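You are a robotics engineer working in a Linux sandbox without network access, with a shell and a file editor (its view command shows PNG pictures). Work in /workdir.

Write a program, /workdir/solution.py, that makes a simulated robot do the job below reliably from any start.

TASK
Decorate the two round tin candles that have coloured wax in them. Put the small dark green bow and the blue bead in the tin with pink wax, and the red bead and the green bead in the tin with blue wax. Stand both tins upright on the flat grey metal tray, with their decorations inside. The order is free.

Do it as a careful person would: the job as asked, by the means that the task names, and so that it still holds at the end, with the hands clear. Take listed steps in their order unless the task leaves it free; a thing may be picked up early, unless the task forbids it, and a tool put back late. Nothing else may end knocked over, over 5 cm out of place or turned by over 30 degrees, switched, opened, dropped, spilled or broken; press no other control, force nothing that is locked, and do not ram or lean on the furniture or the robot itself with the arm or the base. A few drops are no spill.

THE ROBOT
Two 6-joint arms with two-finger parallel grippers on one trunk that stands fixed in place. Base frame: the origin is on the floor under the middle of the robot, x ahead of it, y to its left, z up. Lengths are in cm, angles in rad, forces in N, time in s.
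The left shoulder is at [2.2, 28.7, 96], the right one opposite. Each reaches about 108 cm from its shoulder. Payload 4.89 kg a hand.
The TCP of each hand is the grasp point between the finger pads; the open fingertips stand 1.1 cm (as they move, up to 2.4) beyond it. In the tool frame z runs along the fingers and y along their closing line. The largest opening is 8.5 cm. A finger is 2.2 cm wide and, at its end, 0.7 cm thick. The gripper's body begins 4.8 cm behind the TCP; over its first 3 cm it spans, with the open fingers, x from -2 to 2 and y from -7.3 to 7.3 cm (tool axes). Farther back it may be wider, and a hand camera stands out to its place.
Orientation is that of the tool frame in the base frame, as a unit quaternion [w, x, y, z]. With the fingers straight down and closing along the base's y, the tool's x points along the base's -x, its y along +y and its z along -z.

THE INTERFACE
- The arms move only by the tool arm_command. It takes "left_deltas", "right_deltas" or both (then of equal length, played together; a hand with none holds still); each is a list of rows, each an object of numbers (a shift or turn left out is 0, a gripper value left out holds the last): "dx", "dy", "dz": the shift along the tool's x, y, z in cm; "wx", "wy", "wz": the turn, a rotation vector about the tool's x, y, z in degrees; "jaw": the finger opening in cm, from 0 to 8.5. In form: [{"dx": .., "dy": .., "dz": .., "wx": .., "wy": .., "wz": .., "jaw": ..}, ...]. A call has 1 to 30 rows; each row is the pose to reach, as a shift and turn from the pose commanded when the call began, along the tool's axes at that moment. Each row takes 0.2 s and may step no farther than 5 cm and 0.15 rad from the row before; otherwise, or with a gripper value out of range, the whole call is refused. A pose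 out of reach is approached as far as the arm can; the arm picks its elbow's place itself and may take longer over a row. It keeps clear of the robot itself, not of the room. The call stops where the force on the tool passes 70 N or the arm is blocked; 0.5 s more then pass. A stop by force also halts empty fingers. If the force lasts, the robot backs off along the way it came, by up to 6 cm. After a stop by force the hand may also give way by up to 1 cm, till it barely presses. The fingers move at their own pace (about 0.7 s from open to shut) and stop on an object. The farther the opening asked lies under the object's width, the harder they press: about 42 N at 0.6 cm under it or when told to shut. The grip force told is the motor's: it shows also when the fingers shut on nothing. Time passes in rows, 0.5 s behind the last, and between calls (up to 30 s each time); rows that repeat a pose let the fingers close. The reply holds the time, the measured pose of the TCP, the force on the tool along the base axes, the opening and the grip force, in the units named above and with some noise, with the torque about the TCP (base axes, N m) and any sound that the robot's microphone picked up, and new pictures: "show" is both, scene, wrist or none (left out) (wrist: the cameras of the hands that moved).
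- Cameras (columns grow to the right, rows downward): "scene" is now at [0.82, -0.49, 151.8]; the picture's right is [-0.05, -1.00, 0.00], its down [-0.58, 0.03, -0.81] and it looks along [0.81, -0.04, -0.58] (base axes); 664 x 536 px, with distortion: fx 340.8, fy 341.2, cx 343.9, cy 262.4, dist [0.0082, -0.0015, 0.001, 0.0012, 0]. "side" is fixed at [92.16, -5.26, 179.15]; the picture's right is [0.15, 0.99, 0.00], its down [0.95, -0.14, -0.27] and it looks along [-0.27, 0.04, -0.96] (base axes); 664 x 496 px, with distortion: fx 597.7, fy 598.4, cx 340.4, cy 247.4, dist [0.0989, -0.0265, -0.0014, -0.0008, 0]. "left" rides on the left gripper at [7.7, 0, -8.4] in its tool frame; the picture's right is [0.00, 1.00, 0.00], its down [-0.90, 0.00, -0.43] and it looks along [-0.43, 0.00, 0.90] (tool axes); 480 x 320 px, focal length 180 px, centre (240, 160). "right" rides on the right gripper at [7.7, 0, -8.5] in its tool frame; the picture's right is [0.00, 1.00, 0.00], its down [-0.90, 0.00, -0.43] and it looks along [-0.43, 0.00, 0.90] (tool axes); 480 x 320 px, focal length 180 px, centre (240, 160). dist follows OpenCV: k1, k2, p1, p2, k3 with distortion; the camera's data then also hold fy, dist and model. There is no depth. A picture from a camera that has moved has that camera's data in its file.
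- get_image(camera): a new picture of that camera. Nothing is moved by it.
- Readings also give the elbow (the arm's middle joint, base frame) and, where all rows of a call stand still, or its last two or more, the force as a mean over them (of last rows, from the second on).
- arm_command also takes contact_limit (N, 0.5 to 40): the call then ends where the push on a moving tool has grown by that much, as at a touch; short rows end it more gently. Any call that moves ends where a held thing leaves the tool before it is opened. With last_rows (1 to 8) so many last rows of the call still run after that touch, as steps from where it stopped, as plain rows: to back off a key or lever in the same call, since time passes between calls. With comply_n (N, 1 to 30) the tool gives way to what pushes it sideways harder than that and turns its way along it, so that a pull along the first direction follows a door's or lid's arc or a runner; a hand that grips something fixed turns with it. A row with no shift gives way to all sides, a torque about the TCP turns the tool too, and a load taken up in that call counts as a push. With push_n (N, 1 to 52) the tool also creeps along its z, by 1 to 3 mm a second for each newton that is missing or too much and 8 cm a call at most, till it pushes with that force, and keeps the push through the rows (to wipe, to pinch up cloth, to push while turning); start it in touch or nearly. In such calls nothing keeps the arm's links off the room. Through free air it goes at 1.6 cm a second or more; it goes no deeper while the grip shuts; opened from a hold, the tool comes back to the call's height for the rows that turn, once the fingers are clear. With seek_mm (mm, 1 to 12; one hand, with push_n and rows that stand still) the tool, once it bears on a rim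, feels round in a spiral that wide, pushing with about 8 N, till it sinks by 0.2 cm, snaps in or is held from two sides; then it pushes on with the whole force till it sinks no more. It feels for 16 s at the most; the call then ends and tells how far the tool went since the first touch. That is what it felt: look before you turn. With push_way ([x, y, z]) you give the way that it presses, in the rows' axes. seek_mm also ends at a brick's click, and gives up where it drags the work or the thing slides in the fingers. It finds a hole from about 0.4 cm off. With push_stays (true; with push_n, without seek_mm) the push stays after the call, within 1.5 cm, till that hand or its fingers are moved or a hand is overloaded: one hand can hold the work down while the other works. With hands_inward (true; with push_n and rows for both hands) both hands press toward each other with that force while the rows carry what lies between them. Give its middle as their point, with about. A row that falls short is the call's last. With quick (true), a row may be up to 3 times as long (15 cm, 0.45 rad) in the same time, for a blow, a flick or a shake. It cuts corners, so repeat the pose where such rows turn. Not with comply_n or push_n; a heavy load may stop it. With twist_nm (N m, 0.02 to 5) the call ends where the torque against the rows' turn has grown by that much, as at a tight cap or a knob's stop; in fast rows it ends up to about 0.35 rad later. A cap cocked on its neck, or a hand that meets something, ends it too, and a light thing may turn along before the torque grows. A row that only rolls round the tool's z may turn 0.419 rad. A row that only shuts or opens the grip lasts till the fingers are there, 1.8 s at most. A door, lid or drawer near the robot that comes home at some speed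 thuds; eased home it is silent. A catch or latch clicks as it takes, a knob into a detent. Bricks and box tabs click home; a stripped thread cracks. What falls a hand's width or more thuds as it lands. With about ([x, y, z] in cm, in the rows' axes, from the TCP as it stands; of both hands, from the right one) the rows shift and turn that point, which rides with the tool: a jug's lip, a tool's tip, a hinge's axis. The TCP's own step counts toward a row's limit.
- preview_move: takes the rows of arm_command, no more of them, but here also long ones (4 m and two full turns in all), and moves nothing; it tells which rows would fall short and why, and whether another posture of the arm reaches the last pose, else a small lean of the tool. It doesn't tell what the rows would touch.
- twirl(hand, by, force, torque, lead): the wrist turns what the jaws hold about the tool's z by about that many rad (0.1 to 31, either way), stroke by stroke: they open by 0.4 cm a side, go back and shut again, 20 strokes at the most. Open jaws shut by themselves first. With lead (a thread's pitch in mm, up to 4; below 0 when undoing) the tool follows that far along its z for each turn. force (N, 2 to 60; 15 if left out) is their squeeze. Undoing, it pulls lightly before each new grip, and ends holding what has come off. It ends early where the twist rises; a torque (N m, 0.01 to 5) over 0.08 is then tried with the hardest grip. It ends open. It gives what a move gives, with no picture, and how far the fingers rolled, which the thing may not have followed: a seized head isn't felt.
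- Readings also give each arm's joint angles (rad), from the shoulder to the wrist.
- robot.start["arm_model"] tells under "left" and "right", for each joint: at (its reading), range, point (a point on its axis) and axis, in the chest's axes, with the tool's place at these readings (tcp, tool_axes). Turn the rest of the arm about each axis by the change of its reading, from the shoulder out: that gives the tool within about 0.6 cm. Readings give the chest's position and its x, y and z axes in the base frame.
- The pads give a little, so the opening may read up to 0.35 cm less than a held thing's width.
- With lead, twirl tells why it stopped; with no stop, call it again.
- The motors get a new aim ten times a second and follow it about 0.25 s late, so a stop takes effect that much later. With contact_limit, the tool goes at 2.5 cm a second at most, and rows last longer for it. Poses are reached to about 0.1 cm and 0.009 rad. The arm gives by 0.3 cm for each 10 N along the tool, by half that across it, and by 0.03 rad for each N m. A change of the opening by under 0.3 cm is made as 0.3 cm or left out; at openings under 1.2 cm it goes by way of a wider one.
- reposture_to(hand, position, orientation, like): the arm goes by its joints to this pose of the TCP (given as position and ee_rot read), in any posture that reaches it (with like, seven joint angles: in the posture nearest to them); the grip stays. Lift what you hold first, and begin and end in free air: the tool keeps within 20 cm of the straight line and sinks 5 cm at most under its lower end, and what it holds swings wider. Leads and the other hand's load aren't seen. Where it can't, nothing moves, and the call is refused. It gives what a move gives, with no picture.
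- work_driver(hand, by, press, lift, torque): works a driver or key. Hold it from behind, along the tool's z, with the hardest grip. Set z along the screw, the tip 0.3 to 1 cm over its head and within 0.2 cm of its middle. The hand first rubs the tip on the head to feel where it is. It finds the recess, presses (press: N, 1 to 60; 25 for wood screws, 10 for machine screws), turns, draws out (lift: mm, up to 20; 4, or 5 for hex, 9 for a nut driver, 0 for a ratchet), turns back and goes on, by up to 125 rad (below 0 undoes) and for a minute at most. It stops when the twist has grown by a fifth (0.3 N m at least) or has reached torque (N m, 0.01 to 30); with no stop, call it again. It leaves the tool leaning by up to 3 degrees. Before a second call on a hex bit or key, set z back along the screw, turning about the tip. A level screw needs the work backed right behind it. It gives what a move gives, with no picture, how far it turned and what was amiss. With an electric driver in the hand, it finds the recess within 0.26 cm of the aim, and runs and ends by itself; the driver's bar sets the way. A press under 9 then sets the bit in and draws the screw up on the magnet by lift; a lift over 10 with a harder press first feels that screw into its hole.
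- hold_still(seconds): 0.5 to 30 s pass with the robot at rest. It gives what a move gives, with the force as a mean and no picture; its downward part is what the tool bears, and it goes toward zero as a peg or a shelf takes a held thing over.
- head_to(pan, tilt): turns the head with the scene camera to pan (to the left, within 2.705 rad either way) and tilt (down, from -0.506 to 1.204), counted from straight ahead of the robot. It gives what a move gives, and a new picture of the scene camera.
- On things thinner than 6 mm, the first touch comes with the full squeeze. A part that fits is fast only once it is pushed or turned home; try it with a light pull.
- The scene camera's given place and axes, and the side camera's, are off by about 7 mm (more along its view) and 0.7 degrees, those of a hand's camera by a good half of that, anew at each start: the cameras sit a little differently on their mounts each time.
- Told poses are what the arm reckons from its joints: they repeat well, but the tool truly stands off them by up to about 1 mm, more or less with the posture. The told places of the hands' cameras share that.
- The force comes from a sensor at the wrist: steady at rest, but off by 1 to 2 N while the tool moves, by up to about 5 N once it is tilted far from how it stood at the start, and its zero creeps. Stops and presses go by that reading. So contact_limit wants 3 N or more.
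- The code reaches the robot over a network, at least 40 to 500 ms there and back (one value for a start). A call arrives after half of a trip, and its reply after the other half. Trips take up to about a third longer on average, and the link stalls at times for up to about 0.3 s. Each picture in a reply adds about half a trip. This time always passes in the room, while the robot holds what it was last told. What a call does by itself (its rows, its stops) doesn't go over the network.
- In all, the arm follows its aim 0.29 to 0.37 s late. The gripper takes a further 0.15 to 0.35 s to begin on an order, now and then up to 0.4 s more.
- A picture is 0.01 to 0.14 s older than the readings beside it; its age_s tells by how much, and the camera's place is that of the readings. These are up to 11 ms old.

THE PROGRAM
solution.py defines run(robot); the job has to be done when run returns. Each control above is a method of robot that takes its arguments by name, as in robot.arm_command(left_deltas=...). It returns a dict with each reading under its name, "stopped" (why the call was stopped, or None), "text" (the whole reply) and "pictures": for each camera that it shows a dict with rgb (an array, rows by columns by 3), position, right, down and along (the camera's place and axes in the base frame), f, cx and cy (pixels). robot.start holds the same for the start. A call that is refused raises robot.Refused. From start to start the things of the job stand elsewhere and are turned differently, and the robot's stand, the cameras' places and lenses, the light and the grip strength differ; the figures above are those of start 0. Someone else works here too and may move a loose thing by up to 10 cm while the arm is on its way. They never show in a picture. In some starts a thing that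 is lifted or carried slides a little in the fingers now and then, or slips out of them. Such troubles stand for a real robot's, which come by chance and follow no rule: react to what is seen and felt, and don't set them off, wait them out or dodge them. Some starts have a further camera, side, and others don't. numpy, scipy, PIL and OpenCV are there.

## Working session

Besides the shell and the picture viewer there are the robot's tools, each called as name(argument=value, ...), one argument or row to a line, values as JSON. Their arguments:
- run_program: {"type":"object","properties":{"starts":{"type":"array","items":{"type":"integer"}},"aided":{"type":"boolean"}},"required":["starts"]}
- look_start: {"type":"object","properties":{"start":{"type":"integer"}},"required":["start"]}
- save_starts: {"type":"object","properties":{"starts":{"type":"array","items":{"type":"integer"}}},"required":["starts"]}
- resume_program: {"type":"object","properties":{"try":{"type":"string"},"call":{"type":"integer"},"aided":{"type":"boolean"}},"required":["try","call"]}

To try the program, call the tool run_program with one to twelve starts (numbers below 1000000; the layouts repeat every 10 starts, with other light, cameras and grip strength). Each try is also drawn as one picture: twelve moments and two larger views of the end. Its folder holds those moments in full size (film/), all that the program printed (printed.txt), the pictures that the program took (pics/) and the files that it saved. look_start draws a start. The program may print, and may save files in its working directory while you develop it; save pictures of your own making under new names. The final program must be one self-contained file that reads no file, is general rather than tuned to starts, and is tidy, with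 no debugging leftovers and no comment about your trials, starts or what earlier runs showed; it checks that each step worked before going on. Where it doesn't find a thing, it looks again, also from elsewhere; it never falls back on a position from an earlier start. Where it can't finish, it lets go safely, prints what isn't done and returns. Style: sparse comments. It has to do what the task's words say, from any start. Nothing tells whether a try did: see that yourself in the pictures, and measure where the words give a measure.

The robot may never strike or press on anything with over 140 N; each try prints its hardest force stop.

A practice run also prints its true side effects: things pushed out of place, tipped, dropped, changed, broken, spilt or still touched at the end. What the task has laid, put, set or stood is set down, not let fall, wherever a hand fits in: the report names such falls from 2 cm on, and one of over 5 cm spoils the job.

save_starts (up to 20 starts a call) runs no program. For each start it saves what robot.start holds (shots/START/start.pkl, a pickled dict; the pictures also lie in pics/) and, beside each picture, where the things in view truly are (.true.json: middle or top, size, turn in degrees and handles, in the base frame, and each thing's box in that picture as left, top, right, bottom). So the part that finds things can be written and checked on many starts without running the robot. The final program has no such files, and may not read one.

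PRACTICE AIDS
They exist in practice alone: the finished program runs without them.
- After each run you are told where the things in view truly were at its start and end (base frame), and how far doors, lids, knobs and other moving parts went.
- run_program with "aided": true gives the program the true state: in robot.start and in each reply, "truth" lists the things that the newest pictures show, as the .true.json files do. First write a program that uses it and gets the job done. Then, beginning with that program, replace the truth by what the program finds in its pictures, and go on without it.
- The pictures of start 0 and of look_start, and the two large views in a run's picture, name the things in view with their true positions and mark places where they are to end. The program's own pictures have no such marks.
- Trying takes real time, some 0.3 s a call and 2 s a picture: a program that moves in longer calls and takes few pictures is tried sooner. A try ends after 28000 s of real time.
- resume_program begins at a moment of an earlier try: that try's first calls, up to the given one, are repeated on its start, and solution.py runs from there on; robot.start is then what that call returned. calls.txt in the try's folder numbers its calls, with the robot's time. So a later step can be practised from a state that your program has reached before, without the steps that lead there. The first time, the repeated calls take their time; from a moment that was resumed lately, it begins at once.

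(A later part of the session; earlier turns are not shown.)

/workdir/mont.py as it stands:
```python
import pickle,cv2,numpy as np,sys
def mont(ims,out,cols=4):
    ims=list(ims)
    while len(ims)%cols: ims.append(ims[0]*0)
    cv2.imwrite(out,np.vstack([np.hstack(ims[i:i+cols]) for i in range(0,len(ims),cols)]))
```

```bash
cd /workdir; sed -n 1,480p main.py
```

```text
"""Put the decorations into the two wax-filled tins and stand the tins on the tray.

Everything is found with the hand cameras. Lengths are in cm, in the base frame.
"""
import itertools
from collections import Counter, namedtuple

import cv2
import numpy as np
from scipy import ndimage
from scipy.spatial.transform import Rotation

BOW = "bow"
DECORATIONS = {"pink tin": (BOW, "blue bead"), "blue tin": ("red bead", "green bead")}
TINS = tuple(DECORATIONS)
TIN_FOR = {name: tin for tin in TINS for name in DECORATIONS[tin]}
WIDTH = {BOW: 1.2, "blue bead": 1.33, "red bead": 1.33, "green bead": 1.15, "pink tin": 5.6, "blue tin": 5.6}
TIN_RADIUS, TIN_HEIGHT, WAX_LEVEL = 2.9, 2.45, 1.3
TRAY_HALF, TRAY_FLOOR, TRAY_HEIGHT, TRAY_LIP = np.array([11.0, 6.5]), 0.4, 1.1, 0.6
TRAY_MARGIN = TIN_RADIUS + 0.3
USUAL_TABLE_HEIGHT = 75.0
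WOOD_COLOUR = np.array([200, 167, 96]) / 255

PAD_HALF, PAD_THICK, PAD_LENGTH = 1.1, 0.75, 3.75
FULL_JAW = 8.5
SHOULDER_SIDESTEP, ARM_REACH, WRIST_LENGTH, HAND_LENGTH = 13.4, 79.3, 10.0, 24.2
TILTS = np.radians(np.arange(31))
EASY_TILT = np.radians(12)

# Heights above the table: of the TCP for looking, of the pads' lowest corner otherwise.
SURVEY_HEIGHT, LOOK_HEIGHT, CARRY_HEIGHT, TIN_GRIP_HEIGHT = 18.5, 7.5, 3.6, 0.4

# Places for the left arm; the right one mirrors them. A station is x, y and the hand's tilt.
PARK = (42, 52, 100)
STATIONS = ((66, 33, 0), (83, 30, 0), (83, 10, 0), (66, 11, 0))
WIDE_STATIONS = ((60, 22, 0), (62, 46, 0), (78, 46, 0), (76, 22, 0), (90, 22, 0.45), (88, 4, 0.45), (70, 0, 0))
MAX_TRIES = 16

CELL = 0.25
GRID = np.stack(np.meshgrid(np.arange(46, 112, CELL), np.arange(-70, 70, CELL), indexing="ij"), -1)

Sighting = namedtuple("Sighting", "xy yaw score")


class Setback(Exception):
    """A step went wrong and may be tried again."""


class Missing(Exception):
    """Something is not to be found anywhere."""


def unit(angle):
    return np.stack([np.cos(angle), np.sin(angle)], -1)


def distance(a, b):
    return np.linalg.norm(np.asarray(a)[..., :2] - np.asarray(b)[..., :2], axis=-1)


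def at_height(xy, z):
    xy = np.asarray(xy, float)
    return np.concatenate([xy, np.full(xy.shape[:-1] + (1,), z)], -1)


def circle(centre, radius, count=32):
    return centre + radius * unit(np.linspace(0, 2 * np.pi, count, endpoint=False))


def lattice(span, count, dims=2):
    return np.stack(np.meshgrid(*[np.linspace(-span, span, count)] * dims), -1).reshape(-1, dims)


def box_distance(points, centre, yaw, half):
    """Signed distance from a turned rectangle, negative inside."""
    local = np.abs((points - centre) @ np.array([unit(yaw), unit(yaw + np.pi / 2)]).T) - half
    return np.linalg.norm(np.maximum(local, 0), axis=-1) + np.minimum(local.max(-1), 0)


def tip_length(jaw):
    """How far the fingertips stand beyond the TCP."""
    return float(np.interp(jaw, [1.5, 3, 4, 5.6, 6.5, 7.5, 8.5], [2.28, 2.2, 2.11, 1.84, 1.64, 1.32, 0.94]))


class Camera:
    """Geometry of one shot of a hand camera."""

    def __init__(self, shot, mount_error=np.zeros(3)):
        self.tcp, self.tool, self.jaw = shot["tcp"], shot["tool"], shot["jaw"]
        self.eye = shot["position"] + self.tool @ mount_error
        self.axes = np.array([shot["right"], shot["down"], shot["along"]])
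        self.focal, self.centre = shot["f"], np.array([shot["cx"], shot["cy"]]) - 0.5

    def pixel(self, points):
        local = (points - self.eye) @ self.axes.T
        return self.centre + self.focal * local[..., :2] / np.maximum(local[..., 2:], 1e-3)

    def tool_pixel(self, points):
        return self.pixel(self.tcp + np.asarray(points) @ self.tool.T)

    def ground(self, pixels, z):
        rays = at_height((pixels - self.centre) / self.focal, 1.0) @ self.axes
        return (self.eye + rays * (z - self.eye[2]) / np.minimum(rays[..., 2:], -1e-3))[..., :2]


def sample(layer, pixels):
    return ndimage.map_coordinates(layer, [pixels[..., 1], pixels[..., 0]], order=1, output=np.float32)


def find_mount_error(shots):
    """How far a hand camera sits from its told place, from the outline of the open finger pads."""
    red = np.max([shot["rgb"][..., 0] for shot in shots], 0).astype(np.float32)
    red = cv2.GaussianBlur(np.clip(red, 70, 170), (0, 0), 0.8)
    camera = Camera(shots[0])
    x, inner, tip = PAD_HALF - 0.12, FULL_JAW / 2, 1.05
    outer = inner + PAD_THICK
    outline = np.array([[x, outer, tip - 1], [x, outer, tip], [x, inner, tip], [-x, inner, tip], [-x, inner, tip - 2]])
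    points, normals = [], []
    for side in (1, -1):
        corners = outline * [1, side, 1]
        for a, b in zip(corners, corners[1:]):
            du, dv = camera.tool_pixel(b) - camera.tool_pixel(a)
            points += list(np.linspace(a, b, 10)[1:-1])
            normals += [side * np.array([-dv, du]) / np.hypot(du, dv)] * 8
    error = np.zeros(3)
    for span, count in ((1.4, 29), (0.12, 13)):
        trials = error + lattice(span, count, 3)
        pixels = camera.tool_pixel(np.array(points) - trials[:, None])
        error = trials[(sample(red, pixels + normals) - sample(red, pixels - normals)).mean(1).argmax()]
    return error


class Picture(Camera):
    """A shot, colour-balanced on the table's wood and sorted into colours."""

    def __init__(self, shot, mount_error, table):
        super().__init__(shot, mount_error)
        self.table = table
        rgb = shot["rgb"].astype(np.float32) / 255
        hue, sat, val = cv2.split(cv2.cvtColor(rgb, cv2.COLOR_RGB2HSV))
        wood = (abs(hue - 42) < 16) & (sat > 0.3) & (val > 0.3)
        if wood.sum() > 1000:
            rgb = rgb * (WOOD_COLOUR / np.median(rgb[wood], 0)).astype(np.float32)
        self.rgb = cv2.GaussianBlur(rgb, (0, 0), 0.7)
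        hue, sat, val = cv2.split(cv2.cvtColor(self.rgb, cv2.COLOR_RGB2HSV))
        self.shade = val / self.surroundings(val)
        self.wood = (abs(hue - 41) < 13) & (sat > np.maximum(0.25, 0.76 * self.surroundings(sat))) & (self.shade > 0.6)
        self.unhidden = self.unhidden_mask(shot["load"])
        red = ((hue < 15) | (hue > 350)) & (sat > 0.52)
        blue = (abs(hue - 218) < 28) & (sat > 0.22) & (val > 0.25)
        self.colours = {
            "red bead": red,
            "blue bead": blue & (abs(hue - 219) < 13) & (val > 0.3),
            "green bead": (hue > 55) & (hue < 115) & (sat > 0.24) & (val > 0.3) & (val < 0.8) & (self.shade > 0.5),
            BOW: (self.shade < 0.58) & (val < 0.45) & ~red & ~blue,
            "pink tin": (abs(hue - 330) < 22) & (sat > 0.2) & (val > 0.35),
            "blue tin": blue & (val > 0.33),
        }
        self.glare = (val > 0.85) & (sat < 0.25)
        self.tinted = sat > 0.25

    @staticmethod
    def surroundings(layer):
        return np.maximum(cv2.medianBlur(np.clip(layer * 200, 0, 255).astype(np.uint8), 45), 1) / np.float32(200)

    def unhidden_mask(self, load):
        tip, inner = tip_length(self.jaw), self.jaw / 2
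        root = tip - PAD_LENGTH
        parts = []
        for side in (1, -1):
            parts.append(((-1.2, 1.2), (side * (inner - 0.05), side * (inner + 0.85)), (tip + 0.05, root)))
            parts.append(((-1.4, 1.4), (side * (inner + 0.7), side * (inner + 1.5)), (tip - 1.0, root)))
        if load:
            half = WIDTH[load] / 2 + 0.6
            parts.append(((-half, half), (-inner, inner), (tip + 0.4 * half, tip - 2.6)))
        mask = np.ones(self.shade.shape, np.uint8)
        for part in parts:
            corners = self.tool_pixel(list(itertools.product(*part)))
            cv2.fillConvexPoly(mask, cv2.convexHull(np.round(corners).astype(np.int32)), 0)
        mask[int(self.tool_pixel([PAD_HALF, 0, root])[1]):] = 0
        return mask > 0

    def read(self, layer, xy, height):
        return sample(layer, self.pixel(at_height(xy, self.table + height)))

    def sees(self, xy, height):
        drop = self.eye[2] - self.table
        return (self.read(self.unhidden, xy, height) > 0.99) & (distance(xy, self.eye) < 2.2 * drop)

    def blobs(self, name, height):
        """Patches of a thing's colour, each as points on a level plane."""
        labels, _ = ndimage.label(self.colours[name] & self.unhidden)
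        for label, box in enumerate(ndimage.find_objects(labels), 1):
            rows, cols = np.nonzero(labels[box] == label)
            if 8 <= len(rows) <= 9000:
                pixels = np.stack([cols + box[1].start, rows + box[0].start], -1)
                points = self.ground(pixels, self.table + height)
                if self.sees(points.mean(0)[None], height)[0]:
                    yield points

    def bow_misfit(self, points, level, short, long):
        shade = self.read(self.shade, points, level)
        core = points[shade <= np.percentile(shade, 25)]
        bluish = self.read(self.rgb[..., 2] - self.rgb[..., 1], core, level).mean() > -0.008
        return max(np.hypot(np.log(long / 2.0) / 0.35, np.log(short / 0.9) / 0.65), shade.min() / 0.45, 2 * bluish)

    def find_decoration(self, name, tray):
        """The likeliest sighting of a bead or the bow lying on the table or the tray."""
        found = []
        height = 0.15 if name == BOW else WIDTH[name] / 2
        drop = self.eye[2] - self.table
        for points in self.blobs(name, height):
            on_tray = lies_on(tray, points.mean(0), 1.0)
            level = height + TRAY_FLOOR * on_tray
            points = points + (self.eye[:2] - points) * (level - height) / (drop - height)
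            xy = points.mean(0)
            spread, axes = np.linalg.eigh(np.cov(points.T))
            short, long = 4 * np.sqrt(np.maximum(spread, 1e-6))
            steepness = drop / np.hypot(drop, distance(xy, self.eye))
            if name == BOW:
                misfit = self.bow_misfit(points, level, short, long)
            else:
                misfit = np.linalg.norm(np.log(np.array([short, long * steepness]) / (0.85 * WIDTH[name]))) / 0.75
            ring = circle(xy, long / 2 + 0.5)
            ring = ring[self.sees(ring, level)]
            if misfit > 1 or len(ring) < 20 or self.read(self.colours[name], ring, level).mean() > 0.12:
                continue
            if on_tray:
                clear = (self.read(self.shade, ring, level) > 0.7) & (self.read(self.tinted, ring, level) < 0.5)
            else:
                clear = self.read(self.wood, ring, level)
            if clear.mean() > (0.7 if name == BOW else 0.5):
                score = (1.2 - misfit) * clear.mean() ** 3 * len(ring) * steepness / drop
                found.append(Sighting(xy, np.arctan2(axes[1, 1], axes[0, 1]), score))
        return max(found, key=lambda s: s.score, default=None)

    def fit_rim(self, xy, height):
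        """Centre and contrast of the tin's rim that fits best near xy."""
        spokes = circle(0, 1, 48)
        gap = max(0.18, 2 * np.linalg.norm(at_height(xy, self.table + height) - self.eye) / self.focal)
        for span, count in ((2.1, 29), (0.2, 11)):
            centres = (xy + lattice(span, count))[:, None]
            inner, rim, outer = (
                np.stack([self.read(self.rgb[..., c], centres + spokes * r, height) for c in range(3)], -1)
                for r in (TIN_RADIUS - gap, TIN_RADIUS, TIN_RADIUS + gap))
            steps = [np.linalg.norm(rim - side, axis=-1) / (rim.mean(-1) + side.mean(-1) + 0.1) for side in (inner, outer)]
            contrast = sum(step / (step + 0.15) for step in steps) / 2
            seen = self.sees(centres + spokes * (TIN_RADIUS + gap), height)
            scores = (contrast * seen).sum(1) / np.maximum(seen.sum(1), 0.6 * len(spokes))
            xy = centres[scores.argmax(), 0]
        return xy, scores.max()

    def wax_surface(self, xy, floor):
        """Points of a tin's wax that this picture shows through the rim."""
        points = xy + lattice(2.3, 47)
        through = self.ground(self.pixel(at_height(points, self.table + floor + WAX_LEVEL)), self.table + floor + TIN_HEIGHT)
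        inside = (distance(points, xy) < 2.3) & (distance(through, xy) < TIN_RADIUS - 0.3)
        return points[inside & self.sees(points, floor + WAX_LEVEL)]

    def tin_near(self, name, guess, tray, least_colour):
        """A sighting of that tin standing upright near guess, or None. Glare may hide its wax's colour."""
        floor = TRAY_FLOOR * lies_on(tray, guess)
        xy, contrast = self.fit_rim(guess, floor + TIN_HEIGHT)
        wax = self.wax_surface(xy, floor)
        ring = circle(xy, TIN_RADIUS + 0.8)
        ring = ring[self.sees(ring, floor + TIN_HEIGHT)]
        if contrast < 0.33 or len(wax) < 400 or len(ring) < 14:
            return None
        coloured = self.read(self.colours[name], wax, floor + WAX_LEVEL).mean()
        shiny = self.read(self.glare, wax, floor + WAX_LEVEL).mean()
        bare = self.read(self.wood, ring, floor + TIN_HEIGHT).mean()
        if coloured < least_colour or coloured + shiny < 0.45 or (bare < 0.3 and not floor):
            return None
        return Sighting(xy, 0.0, contrast * len(ring) / np.linalg.norm(at_height(xy, self.table) - self.eye))

    def find_tin(self, name, tray):
        found = []
        for points in self.blobs(name, (WAX_LEVEL + TIN_HEIGHT) / 2):
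            extent = np.ptp(points, axis=0)
            if 2.2 < extent.max() < 7.5 and extent.min() > 1.0:
                found.append(self.tin_near(name, points.mean(0), tray, least_colour=0.15))
        return max(filter(None, found), key=lambda s: s.score, default=None)

    def find(self, name, tray):
        return self.find_tin(name, tray) if name in TINS else self.find_decoration(name, tray)

    def find_in_wax(self, name, tin_xy, floor):
        """Where a decoration stands out of a tin's wax, or None."""
        wax = self.wax_surface(tin_xy, floor)
        points = wax[self.read(self.colours[name], wax, floor + WAX_LEVEL) > 0.5]
        return points.mean(0) if len(points) >= 20 else None


def lies_on(tray, xy, margin=0.0):
    return tray is not None and bool(box_distance(xy, tray.xy, tray.yaw, TRAY_HALF) < -margin)


class TableMap:
    """Where bare table was last seen, on GRID."""

    def __init__(self):
        self.bare = np.zeros(GRID.shape[:2], np.float32)
        self.known = np.zeros(GRID.shape[:2], bool)
        self.bare_at_fit = self.bare.copy()

    def add(self, picture):
        near = distance(GRID, picture.eye) < 1.3 * (picture.eye[2] - picture.table)
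        fresh = picture.sees(GRID, TRAY_HEIGHT) & (near | ~self.known)
        self.bare[fresh] = picture.read(picture.wood, GRID[fresh], TRAY_HEIGHT)
        self.known |= fresh

    def occupied(self):
        return ndimage.binary_opening(self.bare < 0.5, np.ones((2, 2))) | ~self.known

    def is_table(self, xy, tray):
        return lies_on(tray, xy) or self.bare[distance(GRID, xy) < 3].mean() > 0.6

    def tray_has_moved(self, picture, tray):
        """Whether the picture shows wood and tray in other places than when the tray was found."""
        edge = box_distance(GRID, tray.xy, tray.yaw, TRAY_HALF)
        cells = np.where(self.bare_at_fit > 0.5, (edge > 1.2) & (edge < 3), edge < -0.7) & picture.sees(GRID, TRAY_HEIGHT)
        changed = (picture.read(picture.wood, GRID[cells], TRAY_HEIGHT) > 0.5) != (edge[cells] > 0)
        return changed.sum() * CELL ** 2 > 10

    def find_tray(self):
        """The tray-sized rectangle that holds no wood and is best framed by it."""
        self.bare_at_fit = self.bare.copy()
        reach = int(14.5 / CELL)
        window = np.stack(np.meshgrid(*[np.arange(-reach, reach + 1) * CELL] * 2, indexing="ij"), -1)
        filled = np.maximum(self.bare, ~self.known).astype(np.float32)
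        best = Sighting(None, 0.0, -np.inf)
        for yaw in np.radians(np.arange(0, 180, 2)):
            edge = box_distance(window, 0, yaw, TRAY_HALF - 1) - 1
            frame, border, body = (edge > 0) & (edge < 0.9), (edge < 0) & (edge > -0.9), edge < -0.9
            score = sum(weight * cv2.filter2D(layer, -1, (part / part.sum()).astype(np.float32), borderType=cv2.BORDER_CONSTANT)
                        for layer, part, weight in ((self.bare, frame, 1), (filled, border, -1), (filled, body, -2)))
            cell = np.unravel_index(score.argmax(), score.shape)
            if score[cell] > best.score:
                best = Sighting(GRID[cell], yaw, score[cell])
        return best if best.score > 0.45 else None


class Arm:
    """One arm. Its fingers point down, lean by tilt toward yaw, and close on a level line."""

    def __init__(self, robot, side):
        self.robot, self.side = robot, side
        self.sign = 1 if side == "left" else -1
        self.base = np.add(robot.start["chest position"], robot.start["arm_model"][side]["point"][0])
        self.mount_error = np.zeros(3)
        self.load = None
        self.asked_jaw = FULL_JAW
        self.note(robot.start)

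    def note(self, reply):
        w, x, y, z = reply[f"{self.side}_ee_rot"]
        self.tool = Rotation.from_quat([x, y, z, w]).as_matrix()
        self.tcp = np.array(reply[f"{self.side}_position"])
        self.yaw, self.tilt = np.arctan2(-self.tool[0, 1], self.tool[1, 1]), np.arcsin(-self.tool[2, 0])
        self.jaw = reply[f"{self.side}_width"]

    def heading(self, xy):
        """The direction in which the arm stretches out to get there."""
        offset = xy - self.base[:2]
        sidestep = np.arcsin(SHOULDER_SIDESTEP / distance(xy, self.base))
        return np.arctan2(offset[..., 1], offset[..., 0]) + self.sign * sidestep

    def reaches(self, xy, tilt, yaw=None):
        yaw = self.heading(xy) if yaw is None else yaw
        wrist = xy - HAND_LENGTH * np.sin(tilt) * unit(yaw)
        pitch = np.arctan(np.tan(tilt) * np.cos(yaw - self.heading(wrist)))
        out = np.sqrt(distance(wrist, self.base) ** 2 - SHOULDER_SIDESTEP ** 2) - WRIST_LENGTH * np.cos(pitch)
        up = USUAL_TABLE_HEIGHT + LOOK_HEIGHT + HAND_LENGTH * np.cos(tilt) - WRIST_LENGTH * np.sin(pitch) - self.base[2]
        return (np.hypot(out, up) < ARM_REACH) & (self.sign * xy[..., 1] > -22)

    def least_tilt(self, xy, yaw=None):
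        return next((tilt for tilt in TILTS if self.reaches(xy, tilt, yaw)), np.inf)

    def holds(self):
        return self.jaw > self.asked_jaw + 0.3

    def command(self, rows, **options):
        reply = self.robot.arm_command(**{f"{self.side}_deltas": rows}, **options)
        self.note(reply)
        if self.load and not self.holds():
            raise Setback(f"the {self.load} slipped out of the fingers")
        return reply["stopped"]

    def grip(self, jaw):
        self.asked_jaw = jaw
        if abs(jaw - self.jaw) > 0.2:
            self.command([{"jaw": float(jaw)}] * 3)

    def pose(self):
        return np.r_[self.tcp, self.yaw, self.tilt]

    def glide(self, goal, step, guard=None):
        """Ease along a straight line to goal (x, y, z, yaw, tilt). Returns why it stopped short, or None."""
        start = self.pose()
        way = goal - start
        if not np.isfinite(way).all():
            raise Setback("it is out of reach")
        count = 1 + int(1.5 * max(np.linalg.norm(way[:3]) / step, np.linalg.norm(way[3:]) / 0.13))
        if count > 30:
            return self.glide(start + way / 2, step, guard) or self.glide(goal, step, guard)
        rows = []
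        for share in np.arange(1, count + 1) / count:
            *position, yaw, tilt = start + way * share ** 2 * (3 - 2 * share)
            turn = Rotation.from_matrix(self.tool.T) * Rotation.from_euler("ZY", [yaw, np.pi - tilt])
            delta = np.r_[self.tool.T @ (position - self.tcp), np.degrees(turn.as_rotvec())]
            rows.append(dict(zip(("dx", "dy", "dz", "wx", "wy", "wz"), delta.tolist())))
        stopped = self.command(rows, **({"contact_limit": guard} if guard else {}))
        if not stopped and np.linalg.norm(self.tcp - goal[:3]) > 1.0:
            raise Setback("the arm fell short")
        return stopped

    def move(self, goal, step=4.5, guard=None):
        stopped = self.glide(np.asarray(goal, float), step, guard)
        if stopped:
            raise Setback(f"the move was stopped: {stopped}")

    def travel(self, goal, step=4.5):
        """Move to goal, feeling for obstacles over the last stretch."""
        length = distance(goal, self.tcp)
        if length > 10:
            self.move(goal + (self.pose() - goal) * 7 / length, step)
        self.move(goal, min(step, 1.5), guard=10)

    def rise(self, by):
        self.move(self.pose() + [0, 0, by, 0, 0], step=1.2)

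    def lower(self, goal, overshoot):
        """Go straight down to goal and a little past it, till something is touched. Returns whether it was."""
        if self.glide(goal + [0, 0, 0.7, 0, 0], step=0.6, guard=4):
            return True
        return bool(self.glide(goal - [0, 0, overshoot, 0, 0], step=0.12, guard=3))

    def park(self):
        self.move([PARK[0], self.sign * PARK[1], PARK[2], 0, 0])

    def shoot(self):
        picture = self.robot.get_image(camera=self.side)["pictures"][self.side]
        return dict(picture, tcp=self.tcp, tool=self.tool, jaw=self.jaw, load=self.load)


class Job:
    """One arm works at a time, while the other is parked."""

    def __init__(self, robot):
        self.errors = (Setback, robot.Refused)
        self.arms = [Arm(robot, "left"), Arm(robot, "right")]
        self.table = USUAL_TABLE_HEIGHT
        self.map = TableMap()
        self.tray = None
        self.sightings = {name: [] for name in WIDTH}
        self.searches = Counter()
        self.tried_grips = {name: [] for name in WIDTH}
        self.taken_from = None
        self.tray_doubts = 0
        self.prepared = False
        self.released = set()
        self.done = set()

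    # Looking

    def use(self, arm):
        if arm is not self.arm:
            self.withdraw()
            self.arm.park()
            self.arm = arm

    def withdraw(self):
        arm = self.arm
        if arm.tcp[2] < self.table + SURVEY_HEIGHT - 1:
            nearer = arm.tcp[:2] - 6 * unit(arm.heading(arm.tcp[:2]))
            arm.move([*nearer, self.table + SURVEY_HEIGHT, arm.yaw, arm.tilt])

    def picture(self):
        return Picture(self.arm.shoot(), self.arm.mount_error, self.table)
```

```bash
cd /workdir; sed -n 480,960p main.py
```

```text
        return Picture(self.arm.shoot(), self.arm.mount_error, self.table)

    def tour(self, stations):
        arm, shots = self.arm, []
        arm.grip(FULL_JAW)
        self.withdraw()
        for x, y, tilt in stations:
            arm.move([x, arm.sign * y, self.table + SURVEY_HEIGHT, 0, tilt])
            shots.append(arm.shoot())
        return shots

    def digest(self, shots):
        pictures = [Picture(shot, self.arm.mount_error, self.table) for shot in shots]
        for picture in pictures:
            self.map.add(picture)
        self.tray = self.map.find_tray()
        for picture in pictures:
            self.note_sightings(picture)

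    def note_sightings(self, picture):
        for name in (*TINS, *TIN_FOR):
            found = name != self.arm.load and picture.find(name, self.tray)
            if found and (name in TINS or not any(self.is_near(tin, found.xy, TIN_RADIUS + 0.2) for tin in TINS)):
                faded = [s._replace(score=0.6 * s.score) for s in self.sightings[name]]
                self.sightings[name] = faded + [found]

    def best(self, name):
        seen = self.sightings[name]
        return max(seen, key=lambda s: s.score + sum(o.score for o in seen if distance(o.xy, s.xy) < 2), default=None)

    def is_near(self, name, xy, radius):
        return bool(self.sightings[name]) and distance(self.best(name).xy, xy) < radius

    def other_arm(self):
        return next(arm for arm in self.arms if arm is not self.arm)

    def survey(self):
        for _ in self.arms:
            self.use(self.other_arm())
            self.digest(self.tour(STATIONS))

    def search(self, name):
        """Look the table over again, each time with another arm or from other places."""
        count = self.searches[name]
        if count >= 6:
            raise Missing(f"the {name} is nowhere to be seen")
        self.searches[name] += 1
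        if count % 2:
            self.use(self.other_arm())
        self.digest(self.tour(WIDE_STATIONS if count in (2, 3) else STATIONS))

    def whereabouts(self, name):
        while not self.sightings[name]:
            self.search(name)
        return self.best(name).xy

    def find_tray(self):
        while not self.tray:
            self.search("tray")
        self.searches["tray"] = 0
        return self.tray

    def recognise(self, name, xy, picture):
        """Take in a close picture of xy. Returns the thing's sighting if it is there."""
        self.map.add(picture)
        self.sightings[name] = [s for s in self.sightings[name] if distance(s.xy, xy) > 3]
        self.note_sightings(picture)
        here = [s for s in self.sightings[name] if distance(s.xy, xy) <= 3]
        if name in TINS and not here and not picture.find_tin(name, self.tray):
            here = list(filter(None, [picture.tin_near(name, xy, self.tray, least_colour=0)]))
        if here:
            self.sightings[name] = here
            self.searches[name] = 0
            return here[0]
        return None

    def close_views(self, xy):
        """Pictures of a place from close by, first from above it and then from beyond it."""
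        arm = self.arm
        arm.grip(FULL_JAW)
        for beyond, turn in ((0, 0), (3.5, 0.5 * arm.sign)):
            yaw = arm.heading(xy) + turn
            station = xy + beyond * unit(yaw)
            if arm.least_tilt(station, yaw) < np.inf:
                arm.travel(np.r_[station, self.table + LOOK_HEIGHT, yaw, arm.least_tilt(station, yaw)])
                yield self.picture()

    def look_at(self, name, xy):
        """The thing's sighting from close by, or None if it is not at xy."""
        for picture in self.close_views(xy):
            found = self.recognise(name, xy, picture)
            if found:
                return found
        self.sightings[name] = [s for s in self.sightings[name] if distance(s.xy, xy) > 3]
        return None

    # Choosing arms, places and grips

    def arm_for(self, *places):
        """An arm that reaches every place easily, or at least no worse than the other; None if there is none."""
        tilts = np.array([[arm.least_tilt(xy) for xy in places] for arm in self.arms])
        able = (tilts <= np.maximum(EASY_TILT, tilts.min(0))).all(1)
        ranks = [(tilts[i].sum(), arm is not self.arm, i) for i, arm in enumerate(self.arms) if able[i]]
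        return self.arms[min(ranks)[-1]] if ranks else None

    def sighted_cells(self, but=None):
        cells = np.zeros(GRID.shape[:2], bool)
        for name in WIDTH:
            if name != but and self.sightings[name]:
                cells |= distance(GRID, self.best(name).xy) < WIDTH[name] / 2 + 0.2
        return cells

    def neighbours(self, name, xy):
        """Points of whatever stands around a thing."""
        span = distance(GRID, xy)
        cells = self.map.occupied() & (span > WIDTH[name] / 2 + 0.9)
        if self.tray:
            edge = box_distance(GRID, self.tray.xy, self.tray.yaw, TRAY_HALF)
            cells = np.where(edge < 0, edge > -TRAY_LIP, cells)
        return GRID[(cells | self.sighted_cells(but=name)) & (span < 9)]

    def free_spot(self, allowed, near):
        room = ndimage.distance_transform_edt(~(self.map.occupied() | self.sighted_cells()), CELL)
        merit = np.where(allowed, np.minimum(room, 7.5) - 0.08 * distance(GRID, near), -np.inf)
        cell = np.unravel_index(merit.argmax(), merit.shape)
        if room[cell] < 4 or not allowed[cell]:
            raise Setback("there is no free place on the table")
        return GRID[cell]

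    def tray_spot(self, tin, source):
        tray = self.find_tray()
        along = np.arange(-6.8, 6.9, 0.4)
        spots = tray.xy + along[:, None] * unit(tray.yaw)
        cost = abs(abs(along) - 4.8) - 0.05 * distance(spots, source)
        for other in TINS:
            if other != tin and self.sightings[other]:
                cost += 3 * np.maximum(0, 9 - distance(spots, self.best(other).xy))
        return spots[cost.argmin()]

    def floor_at(self, xy):
        return TRAY_FLOOR * lies_on(self.tray, xy)

    def over(self, xy, height, yaw, tilt, jaw, depth=0.7):
        """The pose with the pads' lowest corner at height, and the point depth beyond the TCP over xy."""
        z = self.table + height + tip_length(jaw) * np.cos(tilt) + PAD_HALF * np.sin(tilt)
        return np.r_[xy - depth * np.sin(tilt) * unit(yaw), z, yaw, tilt]

    def choose_grip(self, name, thing, opening, least_tilt):
        """Yaw, tilt and a shift along the pads that keep the fingers off the neighbours and the hand nearly upright."""
        arm, neighbours = self.arm, self.neighbours(name, thing.xy)
        options = []
        for turn, shift in itertools.product(np.radians(np.arange(-90, 91, 5)), (0,) if name in TINS else (0, -0.7, 0.7)):
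            yaw = arm.heading(thing.xy) + turn
            tilt = max(arm.least_tilt(thing.xy, yaw), least_tilt)
            fingers = np.array([1.35, opening / 2 + 1.35])
            room = box_distance(neighbours, thing.xy + shift * unit(yaw), yaw, fingers).min(initial=1.0)
            cost = 0.5 * abs(turn) + 4 * tilt - 3 * room - 8 * min(room, 0) + 3 * bool(shift)
            cost += sum(2 * np.exp(-((yaw - y) / 0.35) ** 2) for y, s in self.tried_grips[name] if s == shift)
            if name == BOW:
                skew = abs((yaw - thing.yaw + np.pi / 2) % np.pi - np.pi / 2)
                cost += 8 * min(skew, np.pi / 2 - skew + 0.4)
            options.append((cost, yaw, tilt, shift))
        return min(options)[1:]

    # Handling

    def feel_table(self):
        arm = self.arm
        xy = self.free_spot(arm.reaches(GRID, 0) & (GRID[..., 0] > 68), arm.tcp)
        arm.grip(3.2)
        arm.move(self.over(xy, 5, arm.heading(xy), 0, arm.jaw))
        if not arm.glide(self.over(xy, -5, arm.heading(xy), 0, arm.jaw), step=0.25, guard=3):
            raise Setback("the table is not where it seems to be")
        self.table = arm.tcp[2] - tip_length(arm.jaw)
        arm.rise(LOOK_HEIGHT)

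    def pick(self, name, least_tilt=0.0):
        """Take a thing and lift it. Returns whether it sits in the middle of the pads."""
        arm = self.arm
        thing = self.look_at(name, self.best(name).xy)
        if not thing:
            raise Setback(f"the {name} is not where it was expected")
        opening = WIDTH[name] + (2.2 if name == BOW else 2.0 if name in TINS else 1.7)
        yaw, tilt, shift = self.choose_grip(name, thing, opening, least_tilt)
        self.tried_grips[name].append((yaw, shift))
        arm.grip(opening)
        arm.travel(self.over(thing.xy, CARRY_HEIGHT, yaw, tilt, WIDTH[name]))
        floor = self.floor_at(thing.xy)
        # On the shiny tray, the hand's own reflection may hide the thing from this close.
        again = self.recognise(name, thing.xy, self.picture()) or (floor and thing)
        if not again or distance(again.xy, thing.xy) > 1:
            raise Setback(f"the {name} has moved")
        xy = again.xy + shift * unit(yaw)
        arm.move(self.over(xy, CARRY_HEIGHT, yaw, tilt, WIDTH[name]))
        if name in TINS:
            arm.move(self.over(xy, floor + TIN_GRIP_HEIGHT, yaw, tilt, WIDTH[name]), step=0.6, guard=4)
        else:
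            ground = self.over(xy, floor, yaw, tilt, arm.jaw)
            if not arm.lower(ground, overshoot=0.5) or arm.tcp[2] > ground[2] + 0.3:
                raise Setback(f"the fingers did not get down beside the {name}")
            grasp = np.r_[ground[:2], arm.tcp[2] + tip_length(WIDTH[name]) - tip_length(arm.jaw) + 0.07, yaw, tilt]
            arm.move(grasp)
            arm.move(grasp)
        arm.grip(WIDTH[name] - 1 if name in TINS else 0)
        if not arm.holds():
            arm.grip(opening)
            raise Setback(f"the fingers missed the {name}")
        arm.load, self.taken_from = name, xy
        self.sightings[name], self.tried_grips[name] = [], []
        self.lift()
        return not shift

    def lift(self):
        arm = self.arm
        arm.rise(self.over(arm.tcp[:2], CARRY_HEIGHT, arm.yaw, arm.tilt, arm.jaw)[2] - arm.tcp[2])

    def detour(self, xy, tilt, target):
        """A point to pass by, if the straight way to xy leads over a tin."""
        arm = self.arm
        start, berth = arm.tcp[:2], TIN_RADIUS + WIDTH[arm.load] / 2 + 1.5
        length = distance(start, xy)
        ahead = (xy - start) / max(length, 1e-6)
        across = np.array([-ahead[1], ahead[0]])
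        for tin in TINS:
            if tin == target or not self.sightings[tin]:
                continue
            centre = self.best(tin).xy
            if 0 < (centre - start) @ ahead < length and abs((centre - start) @ across) < berth:
                points = [centre + side * 1.4 * berth * across for side in (1, -1)]
                points = [p for p in points if arm.reaches(p, tilt) and self.map.is_table(p, self.tray)]
                return min(points, key=lambda p: distance(p, start) + distance(p, xy), default=None)
        return None

    def carry(self, xy, tilt, target=None):
        """Carry the load low over the table. A tin stays upright as long as the tilt stays."""
        arm = self.arm
        waypoint = self.detour(xy, max(tilt, arm.tilt), target)
        if waypoint is not None:
            arm.move(self.over(waypoint, CARRY_HEIGHT, arm.heading(waypoint), max(tilt, arm.tilt), arm.jaw), step=3)
        arm.travel(self.over(xy, CARRY_HEIGHT, arm.heading(xy), tilt, arm.jaw), step=3)

    def let_go(self, by):
        arm = self.arm
        arm.load = None
        arm.grip(arm.jaw + by)
        arm.rise(self.table + LOOK_HEIGHT - arm.tcp[2])

    def set_down(self, xy, tolerance=np.inf):
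        """Lower the load till it bears, and let go unless it bears more than tolerance too high."""
        arm, name = self.arm, self.arm.load
        height = self.floor_at(xy) + (TIN_GRIP_HEIGHT if name in TINS else 0.1)
        rest = self.over(xy, height, arm.yaw, arm.tilt, arm.jaw)
        if not arm.lower(rest, overshoot=1.0) or arm.tcp[2] > rest[2] + tolerance:
            raise Setback(f"the {name} did not come to rest where it should")
        arm.rise(0.05)
        self.sightings[name] = [Sighting(xy, 0.0, 1.0)]
        self.let_go(1.6 if name in TINS else 0.8)

    def free_hand(self):
        """Get the hand empty and clear of the things, whatever has happened."""
        arm = self.arm
        if arm.load and arm.holds():
            self.lift()
            spot = self.free_spot(arm.reaches(GRID, 0), self.taken_from)
            self.carry(spot, arm.tilt)
            self.set_down(spot)
        elif arm.load:
            if arm.load in TIN_FOR and self.is_near(TIN_FOR[arm.load], arm.tcp, TIN_RADIUS + 1):
                self.released.add(arm.load)
            self.sightings[arm.load] = [Sighting(arm.tcp[:2], 0.0, 0.01)]
            arm.load = None
        if arm.tcp[2] < self.table + LOOK_HEIGHT - 0.5:
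            arm.rise(self.table + LOOK_HEIGHT - arm.tcp[2])

    def release_pose(self, tin, xy, picture):
        """Where to let the held decoration go in the tin at xy, away from one that is already there."""
        arm = self.arm
        yaw, floor = arm.heading(xy), self.floor_at(xy)
        # The light bow can spring out after a short fall, so it goes right down to the wick.
        height, offset = (WAX_LEVEL + 0.1, 0.2) if arm.load == BOW else (WAX_LEVEL + 0.65, -0.35)
        for other in self.released & set(DECORATIONS[tin]):
            taken = picture.find_in_wax(other, xy, floor)
            if taken is not None and offset * (taken - xy) @ unit(yaw) > 0:
                offset = -offset
        return self.over(xy + offset * unit(yaw), floor + height, yaw, arm.least_tilt(xy), arm.jaw, depth=2.0)

    def lower_into(self, tin):
        arm = self.arm
        for _ in range(4):
            xy = self.best(tin).xy
            beyond = xy + 3 * unit(arm.heading(xy))
            self.carry(beyond, arm.least_tilt(beyond), target=tin)
            picture = self.picture()
            found = self.recognise(tin, xy, picture)
            if not self.sightings[tin] or arm.least_tilt(self.best(tin).xy) > 1.5 * EASY_TILT:
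                break
            if not found or distance(found.xy, xy) > 1.5:
                continue
            inside = self.release_pose(tin, found.xy, picture)
            arm.travel(np.r_[inside[:2], arm.tcp[2], inside[3:]])
            touched = arm.glide(inside, step=0.15, guard=3)
            if arm.tcp[2] < self.over(xy, self.floor_at(xy) + TIN_HEIGHT - 0.2, arm.yaw, arm.tilt, arm.jaw)[2]:
                if touched:
                    arm.rise(0.08)
                self.released.add(arm.load)
                return self.let_go(0.4)
            self.lift()
        raise Setback(f"the {tin} could not be found under the hand")

    # The steps of the job

    def prepare(self):
        for arm in self.arms:
            arm.park()
        for arm in self.arms:
            self.use(arm)
            shots = self.tour(STATIONS)
            arm.mount_error = find_mount_error(shots)
            if arm is self.arms[0]:
                self.digest(shots)
                self.feel_table()
            self.digest(shots)
        self.prepared = True

    def bring_to_middle(self, tin):
        """Stand a tin where both arms reach it."""
        source = self.whereabouts(tin)
        shared = np.all([arm.reaches(GRID, EASY_TILT / 2) for arm in self.arms], 0) & (GRID[..., 0] > 68)
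        self.use(self.arm_for(source))
        self.done.discard(tin)
        self.pick(tin, EASY_TILT / 2)
        spot = self.free_spot(shared, (76, 0))
        self.carry(spot, self.arm.tilt)
        self.set_down(spot, tolerance=1.0)
        self.check_tin(tin)

    def check_tin(self, tin):
        """Look at a tin and note whether it stands on the tray. Returns which of its decorations show in it."""
        xy, seen, found = self.whereabouts(tin), set(), None
        if self.arm.least_tilt(xy) > EASY_TILT:
            self.use(self.arm_for(xy))
        expected = self.released & set(DECORATIONS[tin])
        for picture in self.close_views(xy):
            found = self.recognise(tin, xy, picture) or found
            if found:
                seen |= {name for name in expected if picture.find_in_wax(name, found.xy, self.floor_at(xy)) is not None}
                if seen == expected:
                    break
        self.done.discard(tin)
        if not found:
            raise Setback(f"the {tin} is not where it was expected")
        if lies_on(self.tray, found.xy, TRAY_MARGIN):
            self.done.add(tin)
        return seen

    def take_back_if_outside(self, name):
        """A decoration is to be put in anew if a sighting outside its tin holds up from close by."""
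        while self.sightings[name]:
            xy = self.best(name).xy
            self.use(self.arm_for(xy))
            if self.look_at(name, xy):
                self.released.discard(name)
                self.done.discard(name)
                return print(f"The {name} lies outside its tin.")

    def put_in(self, name):
        tin = TIN_FOR[name]
        source, goal = self.whereabouts(name), self.whereabouts(tin)
        arm = self.arm_for(source, goal)
        if arm is None or arm.least_tilt(goal) > EASY_TILT:
            return self.bring_to_middle(tin)
        self.use(arm)
        if self.pick(name) and arm.jaw < WIDTH[name] + 0.35:
            self.lower_into(tin)
        else:
            # Held like this it would not fit in the tin: lay it down in the open for a better grip.
            self.free_hand()

    def decorate(self, name):
        if name not in self.released:
            self.put_in(name)
        elif name in self.check_tin(TIN_FOR[name]):
            self.done.add(name)
        else:
            self.whereabouts(name)
            self.take_back_if_outside(name)

    def stand_on_tray(self, tin):
        source = self.whereabouts(tin)
        if lies_on(self.find_tray(), source, TRAY_MARGIN):
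            return self.check_tin(tin)
        spot = self.tray_spot(tin, source)
        arm = self.arm_for(source, spot)
        if arm is None:
            return self.bring_to_middle(tin)
        self.use(arm)
        self.pick(tin, arm.least_tilt(spot))
        self.carry(spot, arm.tilt)
        picture = self.picture()
        if self.tray_doubts < 3 and self.map.tray_has_moved(picture, self.tray):
            self.tray_doubts += 1
            self.map.add(picture)
            self.free_hand()
            self.digest(self.tour(STATIONS))
            raise Setback("the tray has moved")
        self.set_down(spot, tolerance=1.0)

    def inspect(self):
        """Go by fresh pictures as to what is done. A decoration seen in its tin before may have sunk under the wax."""
        self.survey()
        self.find_tray()
        for tin in TINS:
            seen = self.check_tin(tin)
            self.done |= seen
            for name in set(DECORATIONS[tin]) & self.released - seen:
                self.take_back_if_outside(name)

    def persist(self, step, is_done):
        for _ in range(MAX_TRIES):
            if is_done():
                return
            try:
                self.free_hand()
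                step()
            except self.errors as setback:
                print(f"Trying again: {setback}")
            except Missing as missing:
                return print(f"Going on: {missing}")

    def work(self):
        self.persist(self.prepare, lambda: self.prepared)
        if not self.prepared:
            return
        for _ in range(3):
            for name in (*TIN_FOR, *TINS):
                step = self.stand_on_tray if name in TINS else self.decorate
                self.persist(lambda: step(name), lambda: name in self.done)
            try:
                self.free_hand()
                self.inspect()
                if self.done == set(WIDTH):
                    return
            except (*self.errors, Missing) as setback:
                print(f"Checking the work: {setback}")

    def finish(self):
        arm = self.arm
        for step in (self.free_hand, lambda: arm.load and self.set_down(arm.tcp[:2]), self.withdraw, arm.park):
            try:
                step()
            except self.errors as error:
                print(f"Clearing the hand: {error}")
        for name in WIDTH:
            if name not in self.done:
                place = "on the tray" if name in TINS else f"in the {TIN_FOR[name]}"
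                print(f"Not done: the {name} has not been seen {place}.")
        if self.done == set(WIDTH):
            print("Done: both tins stand on the tray with their decorations inside.")


def run(robot):
    job = Job(robot)
    try:
        job.work()
    except Exception as error:
        print(f"Giving up: {error!r}")
    job.finish()
```

```bash
cd /workdir; cat hook.py; cat t4.py; cat show.py; cat data.py; cat runs/030_start207/printed.txt; ls runs/030_start207
```

```text
import pickle as _pickle
_LOG = []
_TRACE = []
_say = print


def print(*a):
    line = " ".join(map(str, a))
    _TRACE.append(line)
    if not line.startswith((" ", "[")):
        _say(f"{_STATE['t']:.0f} #{len(_LOG)}", line[:150])


_plain_run = run


def _trace(cls, name, show=lambda r: ""):
    plain = getattr(cls, name)
    def wrapped(self, *a, **k):
        args = " ".join(str(np.round(x, 2)) if isinstance(x, (np.ndarray, float)) else x if isinstance(x, str) else "" for x in a)
        _STATE["tag"] = name + " " + args
        print(f"[{_STATE['t']:.0f} #{len(_LOG)}] {self.arm.side} {name} {args}")
        return plain(self, *a, **k)
    setattr(cls, name, wrapped)


_STATE = dict(t=0, tag="")
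for _n in ("tour", "pick", "lower_into", "set_down", "bring_to_middle", "check_tin", "take_back_if_outside", "survey", "put_in", "inspect", "search", "stand_on_tray", "decorate"):
    _trace(Job, _n)


class _Robot:
    def __init__(self, robot):
        self.r, self.start, self.Refused = robot, robot.start, robot.Refused

    def arm_command(self, **k):
        r = self.r.arm_command(**k)
        _STATE["t"] = r["t"]
        side = "left" if "left_deltas" in k else "right"
        rows = k[side + "_deltas"]
        if r["stopped"] or "jaw" in rows[0] and rows[0]["jaw"] < 8 or r.get("sound"):
            print("     ", r["t"], r[side + "_position"], "jaw", rows[0].get("jaw"), r[side + "_width"], "F", r[side + "_ft_force"], (r["stopped"] or "")[:70], r.get("sound") or "")
        return r

    def get_image(self, camera):
        r = self.r.get_image(camera=camera)
        _STATE["truth"] = r.get("truth")
        return r


_shoot = Arm.shoot


def _logged(self):
    shot = _shoot(self)
    _LOG.append(dict(shot=shot, hand=self.side, tag="survey" if _STATE["tag"].startswith("tour") and self.tcp[2] > 90 else _STATE["tag"], truth=_STATE["truth"], t=_STATE["t"]))
    return shot


Arm.shoot = _logged


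def run(robot):
    try:
        _plain_run(_Robot(robot))
    finally:
        _pickle.dump(_LOG[:80], open("log.pkl", "wb"))
        open("trace.txt", "w").write("\n".join(_TRACE))


def _work(self):
    rng = np.random.default_rng()
    self.prepare()
    def true(name):
        key = "bow" if name == BOW else name.split()[0] + " glass"
        return next((t for t in _STATE["truth"] if key in t["name"]), None)
    plain = self.recognise
    def recognise(name, xy, picture):
        found = plain(name, xy, picture)
        t = true(name) if name in TIN_FOR else None
        if t and distance(t["centre"], xy) < 3:
            found = Sighting(np.array(t["centre"][:2]), np.radians(t["yaw"]), 9.)
            self.sightings[name] = [found]
        return found
    self.recognise = recognise
    T = [t for l in _LOG for t in l["truth"] if t["name"] == "cooling tray"][0]
    c, yaw = np.array(T["centre"][:2]), np.radians(T["yaw"] + 90)
    out = [f"tray err {distance(c, self.tray.xy):.2f} {np.degrees((yaw - self.tray.yaw + np.pi / 2) % np.pi - np.pi / 2):.0f}"]
    self.use(self.arms[0]); a = self.arm
    names = [n for n in TIN_FOR if a.least_tilt(self.best(n).xy) < .4]
    plan = [n for n in names for _ in range(5 if n == BOW else 2)][:10]
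    for k, name in enumerate(plan + [None]):
        try:
            if k and plan[k - 1] != name and a.load:
                self.free_hand()
            if name is None:
                break
            if not a.load:
                self.pick(name)
            u, v = rng.uniform(-1, 1, 2) * [8, 3.5]
            sides = rng.choice([-1, 1], 2)
            mode = rng.choice(["mid", "long", "short", "corner"], p=[.25, .35, .2, .2])
            gap = rng.uniform(.05, .4) + (1.0 if name == BOW else .67)
            if mode in ("long", "corner"): v = sides[1] * (6.0 - gap)
            if mode in ("short", "corner"): u = sides[0] * (10.5 - gap)
            spot = c + u * unit(yaw) + v * unit(yaw + np.pi / 2)
            if a.least_tilt(spot) > .3: spot = 2 * c - spot
            tilt = a.least_tilt(spot); y = a.heading(spot) + (rng.uniform(-1.2, 1.2) if tilt == 0 else 0)
            a.move(self.over(spot, 3.6, y, tilt, a.jaw, 2.2)); a.move(self.over(spot, 1.35, y, tilt, a.jaw, 2.2), step=.8)
            self.let_go(.6)
            _STATE["tag"] = "extra"
            for p in self.close_views(spot): pass
            t = true(name); xy = np.array(t["centre"][:2]); self.sightings[name] = [Sighting(xy, 0, 1)]
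            if k % 3 == 0:
                a.move([*(xy + rng.uniform(-8, 8, 2) - [4, 0]), self.table + SURVEY_HEIGHT, 0, 0]); self.picture()
            note = f"{name[:4]} {mode} edge {box_distance(xy, c, yaw, TRAY_HALF):.2f} z{t['centre'][2]}:"
            for _ in range(4):
                try:
                    note += " ok" if self.pick(name) else " ok-shift"; note += f" {a.jaw:.1f}"
                    break
                except Setback as e:
                    note += " " + str(e).split()[3]; self.free_hand()
                    self.sightings[name] = [Sighting(np.array(true(name)["centre"][:2]), 0, 1)]
            out.append(note)
        except Exception as e:
            out.append("ERR " + repr(e)[:60]); self.free_hand()
    _say(" | ".join(out))


Job.work = _work
Job.finish = lambda self: None
import sys,pickle,cv2,numpy as np
from mont import mont
from data import truth
L=pickle.load(open(f'runs/{sys.argv[1]}/log.pkl','rb'))
idx=eval('list(np.r_['+sys.argv[2]+'])');crop=len(sys.argv)>3
ims=[]
for i in idx:
    l=L[i];im=np.ascontiguousarray(l['shot']['rgb'][...,::-1])
    if crop: im=cv2.resize(im[70:230,120:360],(480,320),interpolation=cv2.INTER_CUBIC)
    cv2.putText(im,f"{i} t{l['t']:.0f} {l['tag'][:30]}",(4,16),0,.55,(0,0,255),2);ims.append(im)
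    print(i,l['tag'],l['shot']['tcp'],[(t[0],t[1].tolist(),t[3]) for t in truth(l)])
mont(ims,'v/a.png',min(4,len(ims)) if len(ims)!=6 else 3)
import pickle,glob,numpy as np
def truth(l):
    out=[]
    for t in l['truth'] or []:
        n=t['name']
        if 'centre' not in t: continue
        c=np.array(t['centre'])
        if 'bead' in n:n=n.split()[0]
        elif 'bow' in n:n='bow'
        elif n=='cooling tray':n='tray'
        elif n=='candle tin' and not(c[1]<-45 and c[0]>92):n='tin'
        else: continue
        out.append((n,c,t['yaw'],t['tilt']))
    return out
def runs(pat='004_*'):
    for d in sorted(glob.glob('runs/'+pat)):
        yield d[5:],pickle.load(open(d+'/log.pkl','rb'))
tray err 0.00 0 | ERR Setback('the bow slipped out of the fingers') | ERR Setback('the bow is not where it was expected') | bow corner edge -1.60 z75.6: ok 1.6 | bow long edge -2.20 z75.6: ok 1.6 | bow corner edge -1.20 z77.3: not not not not | blue mid edge -1.80 z75.7: not not not not | blue long edge -2.00 z75.6: not ok-shift 1.4 | red  mid edge -5.10 z75.7: not not the is | ERR Setback('the fingers did not get down beside the red bead')
calls.txt
film
film.png
log.pkl
pics
printed.txt
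solution.py
trace.txt
```

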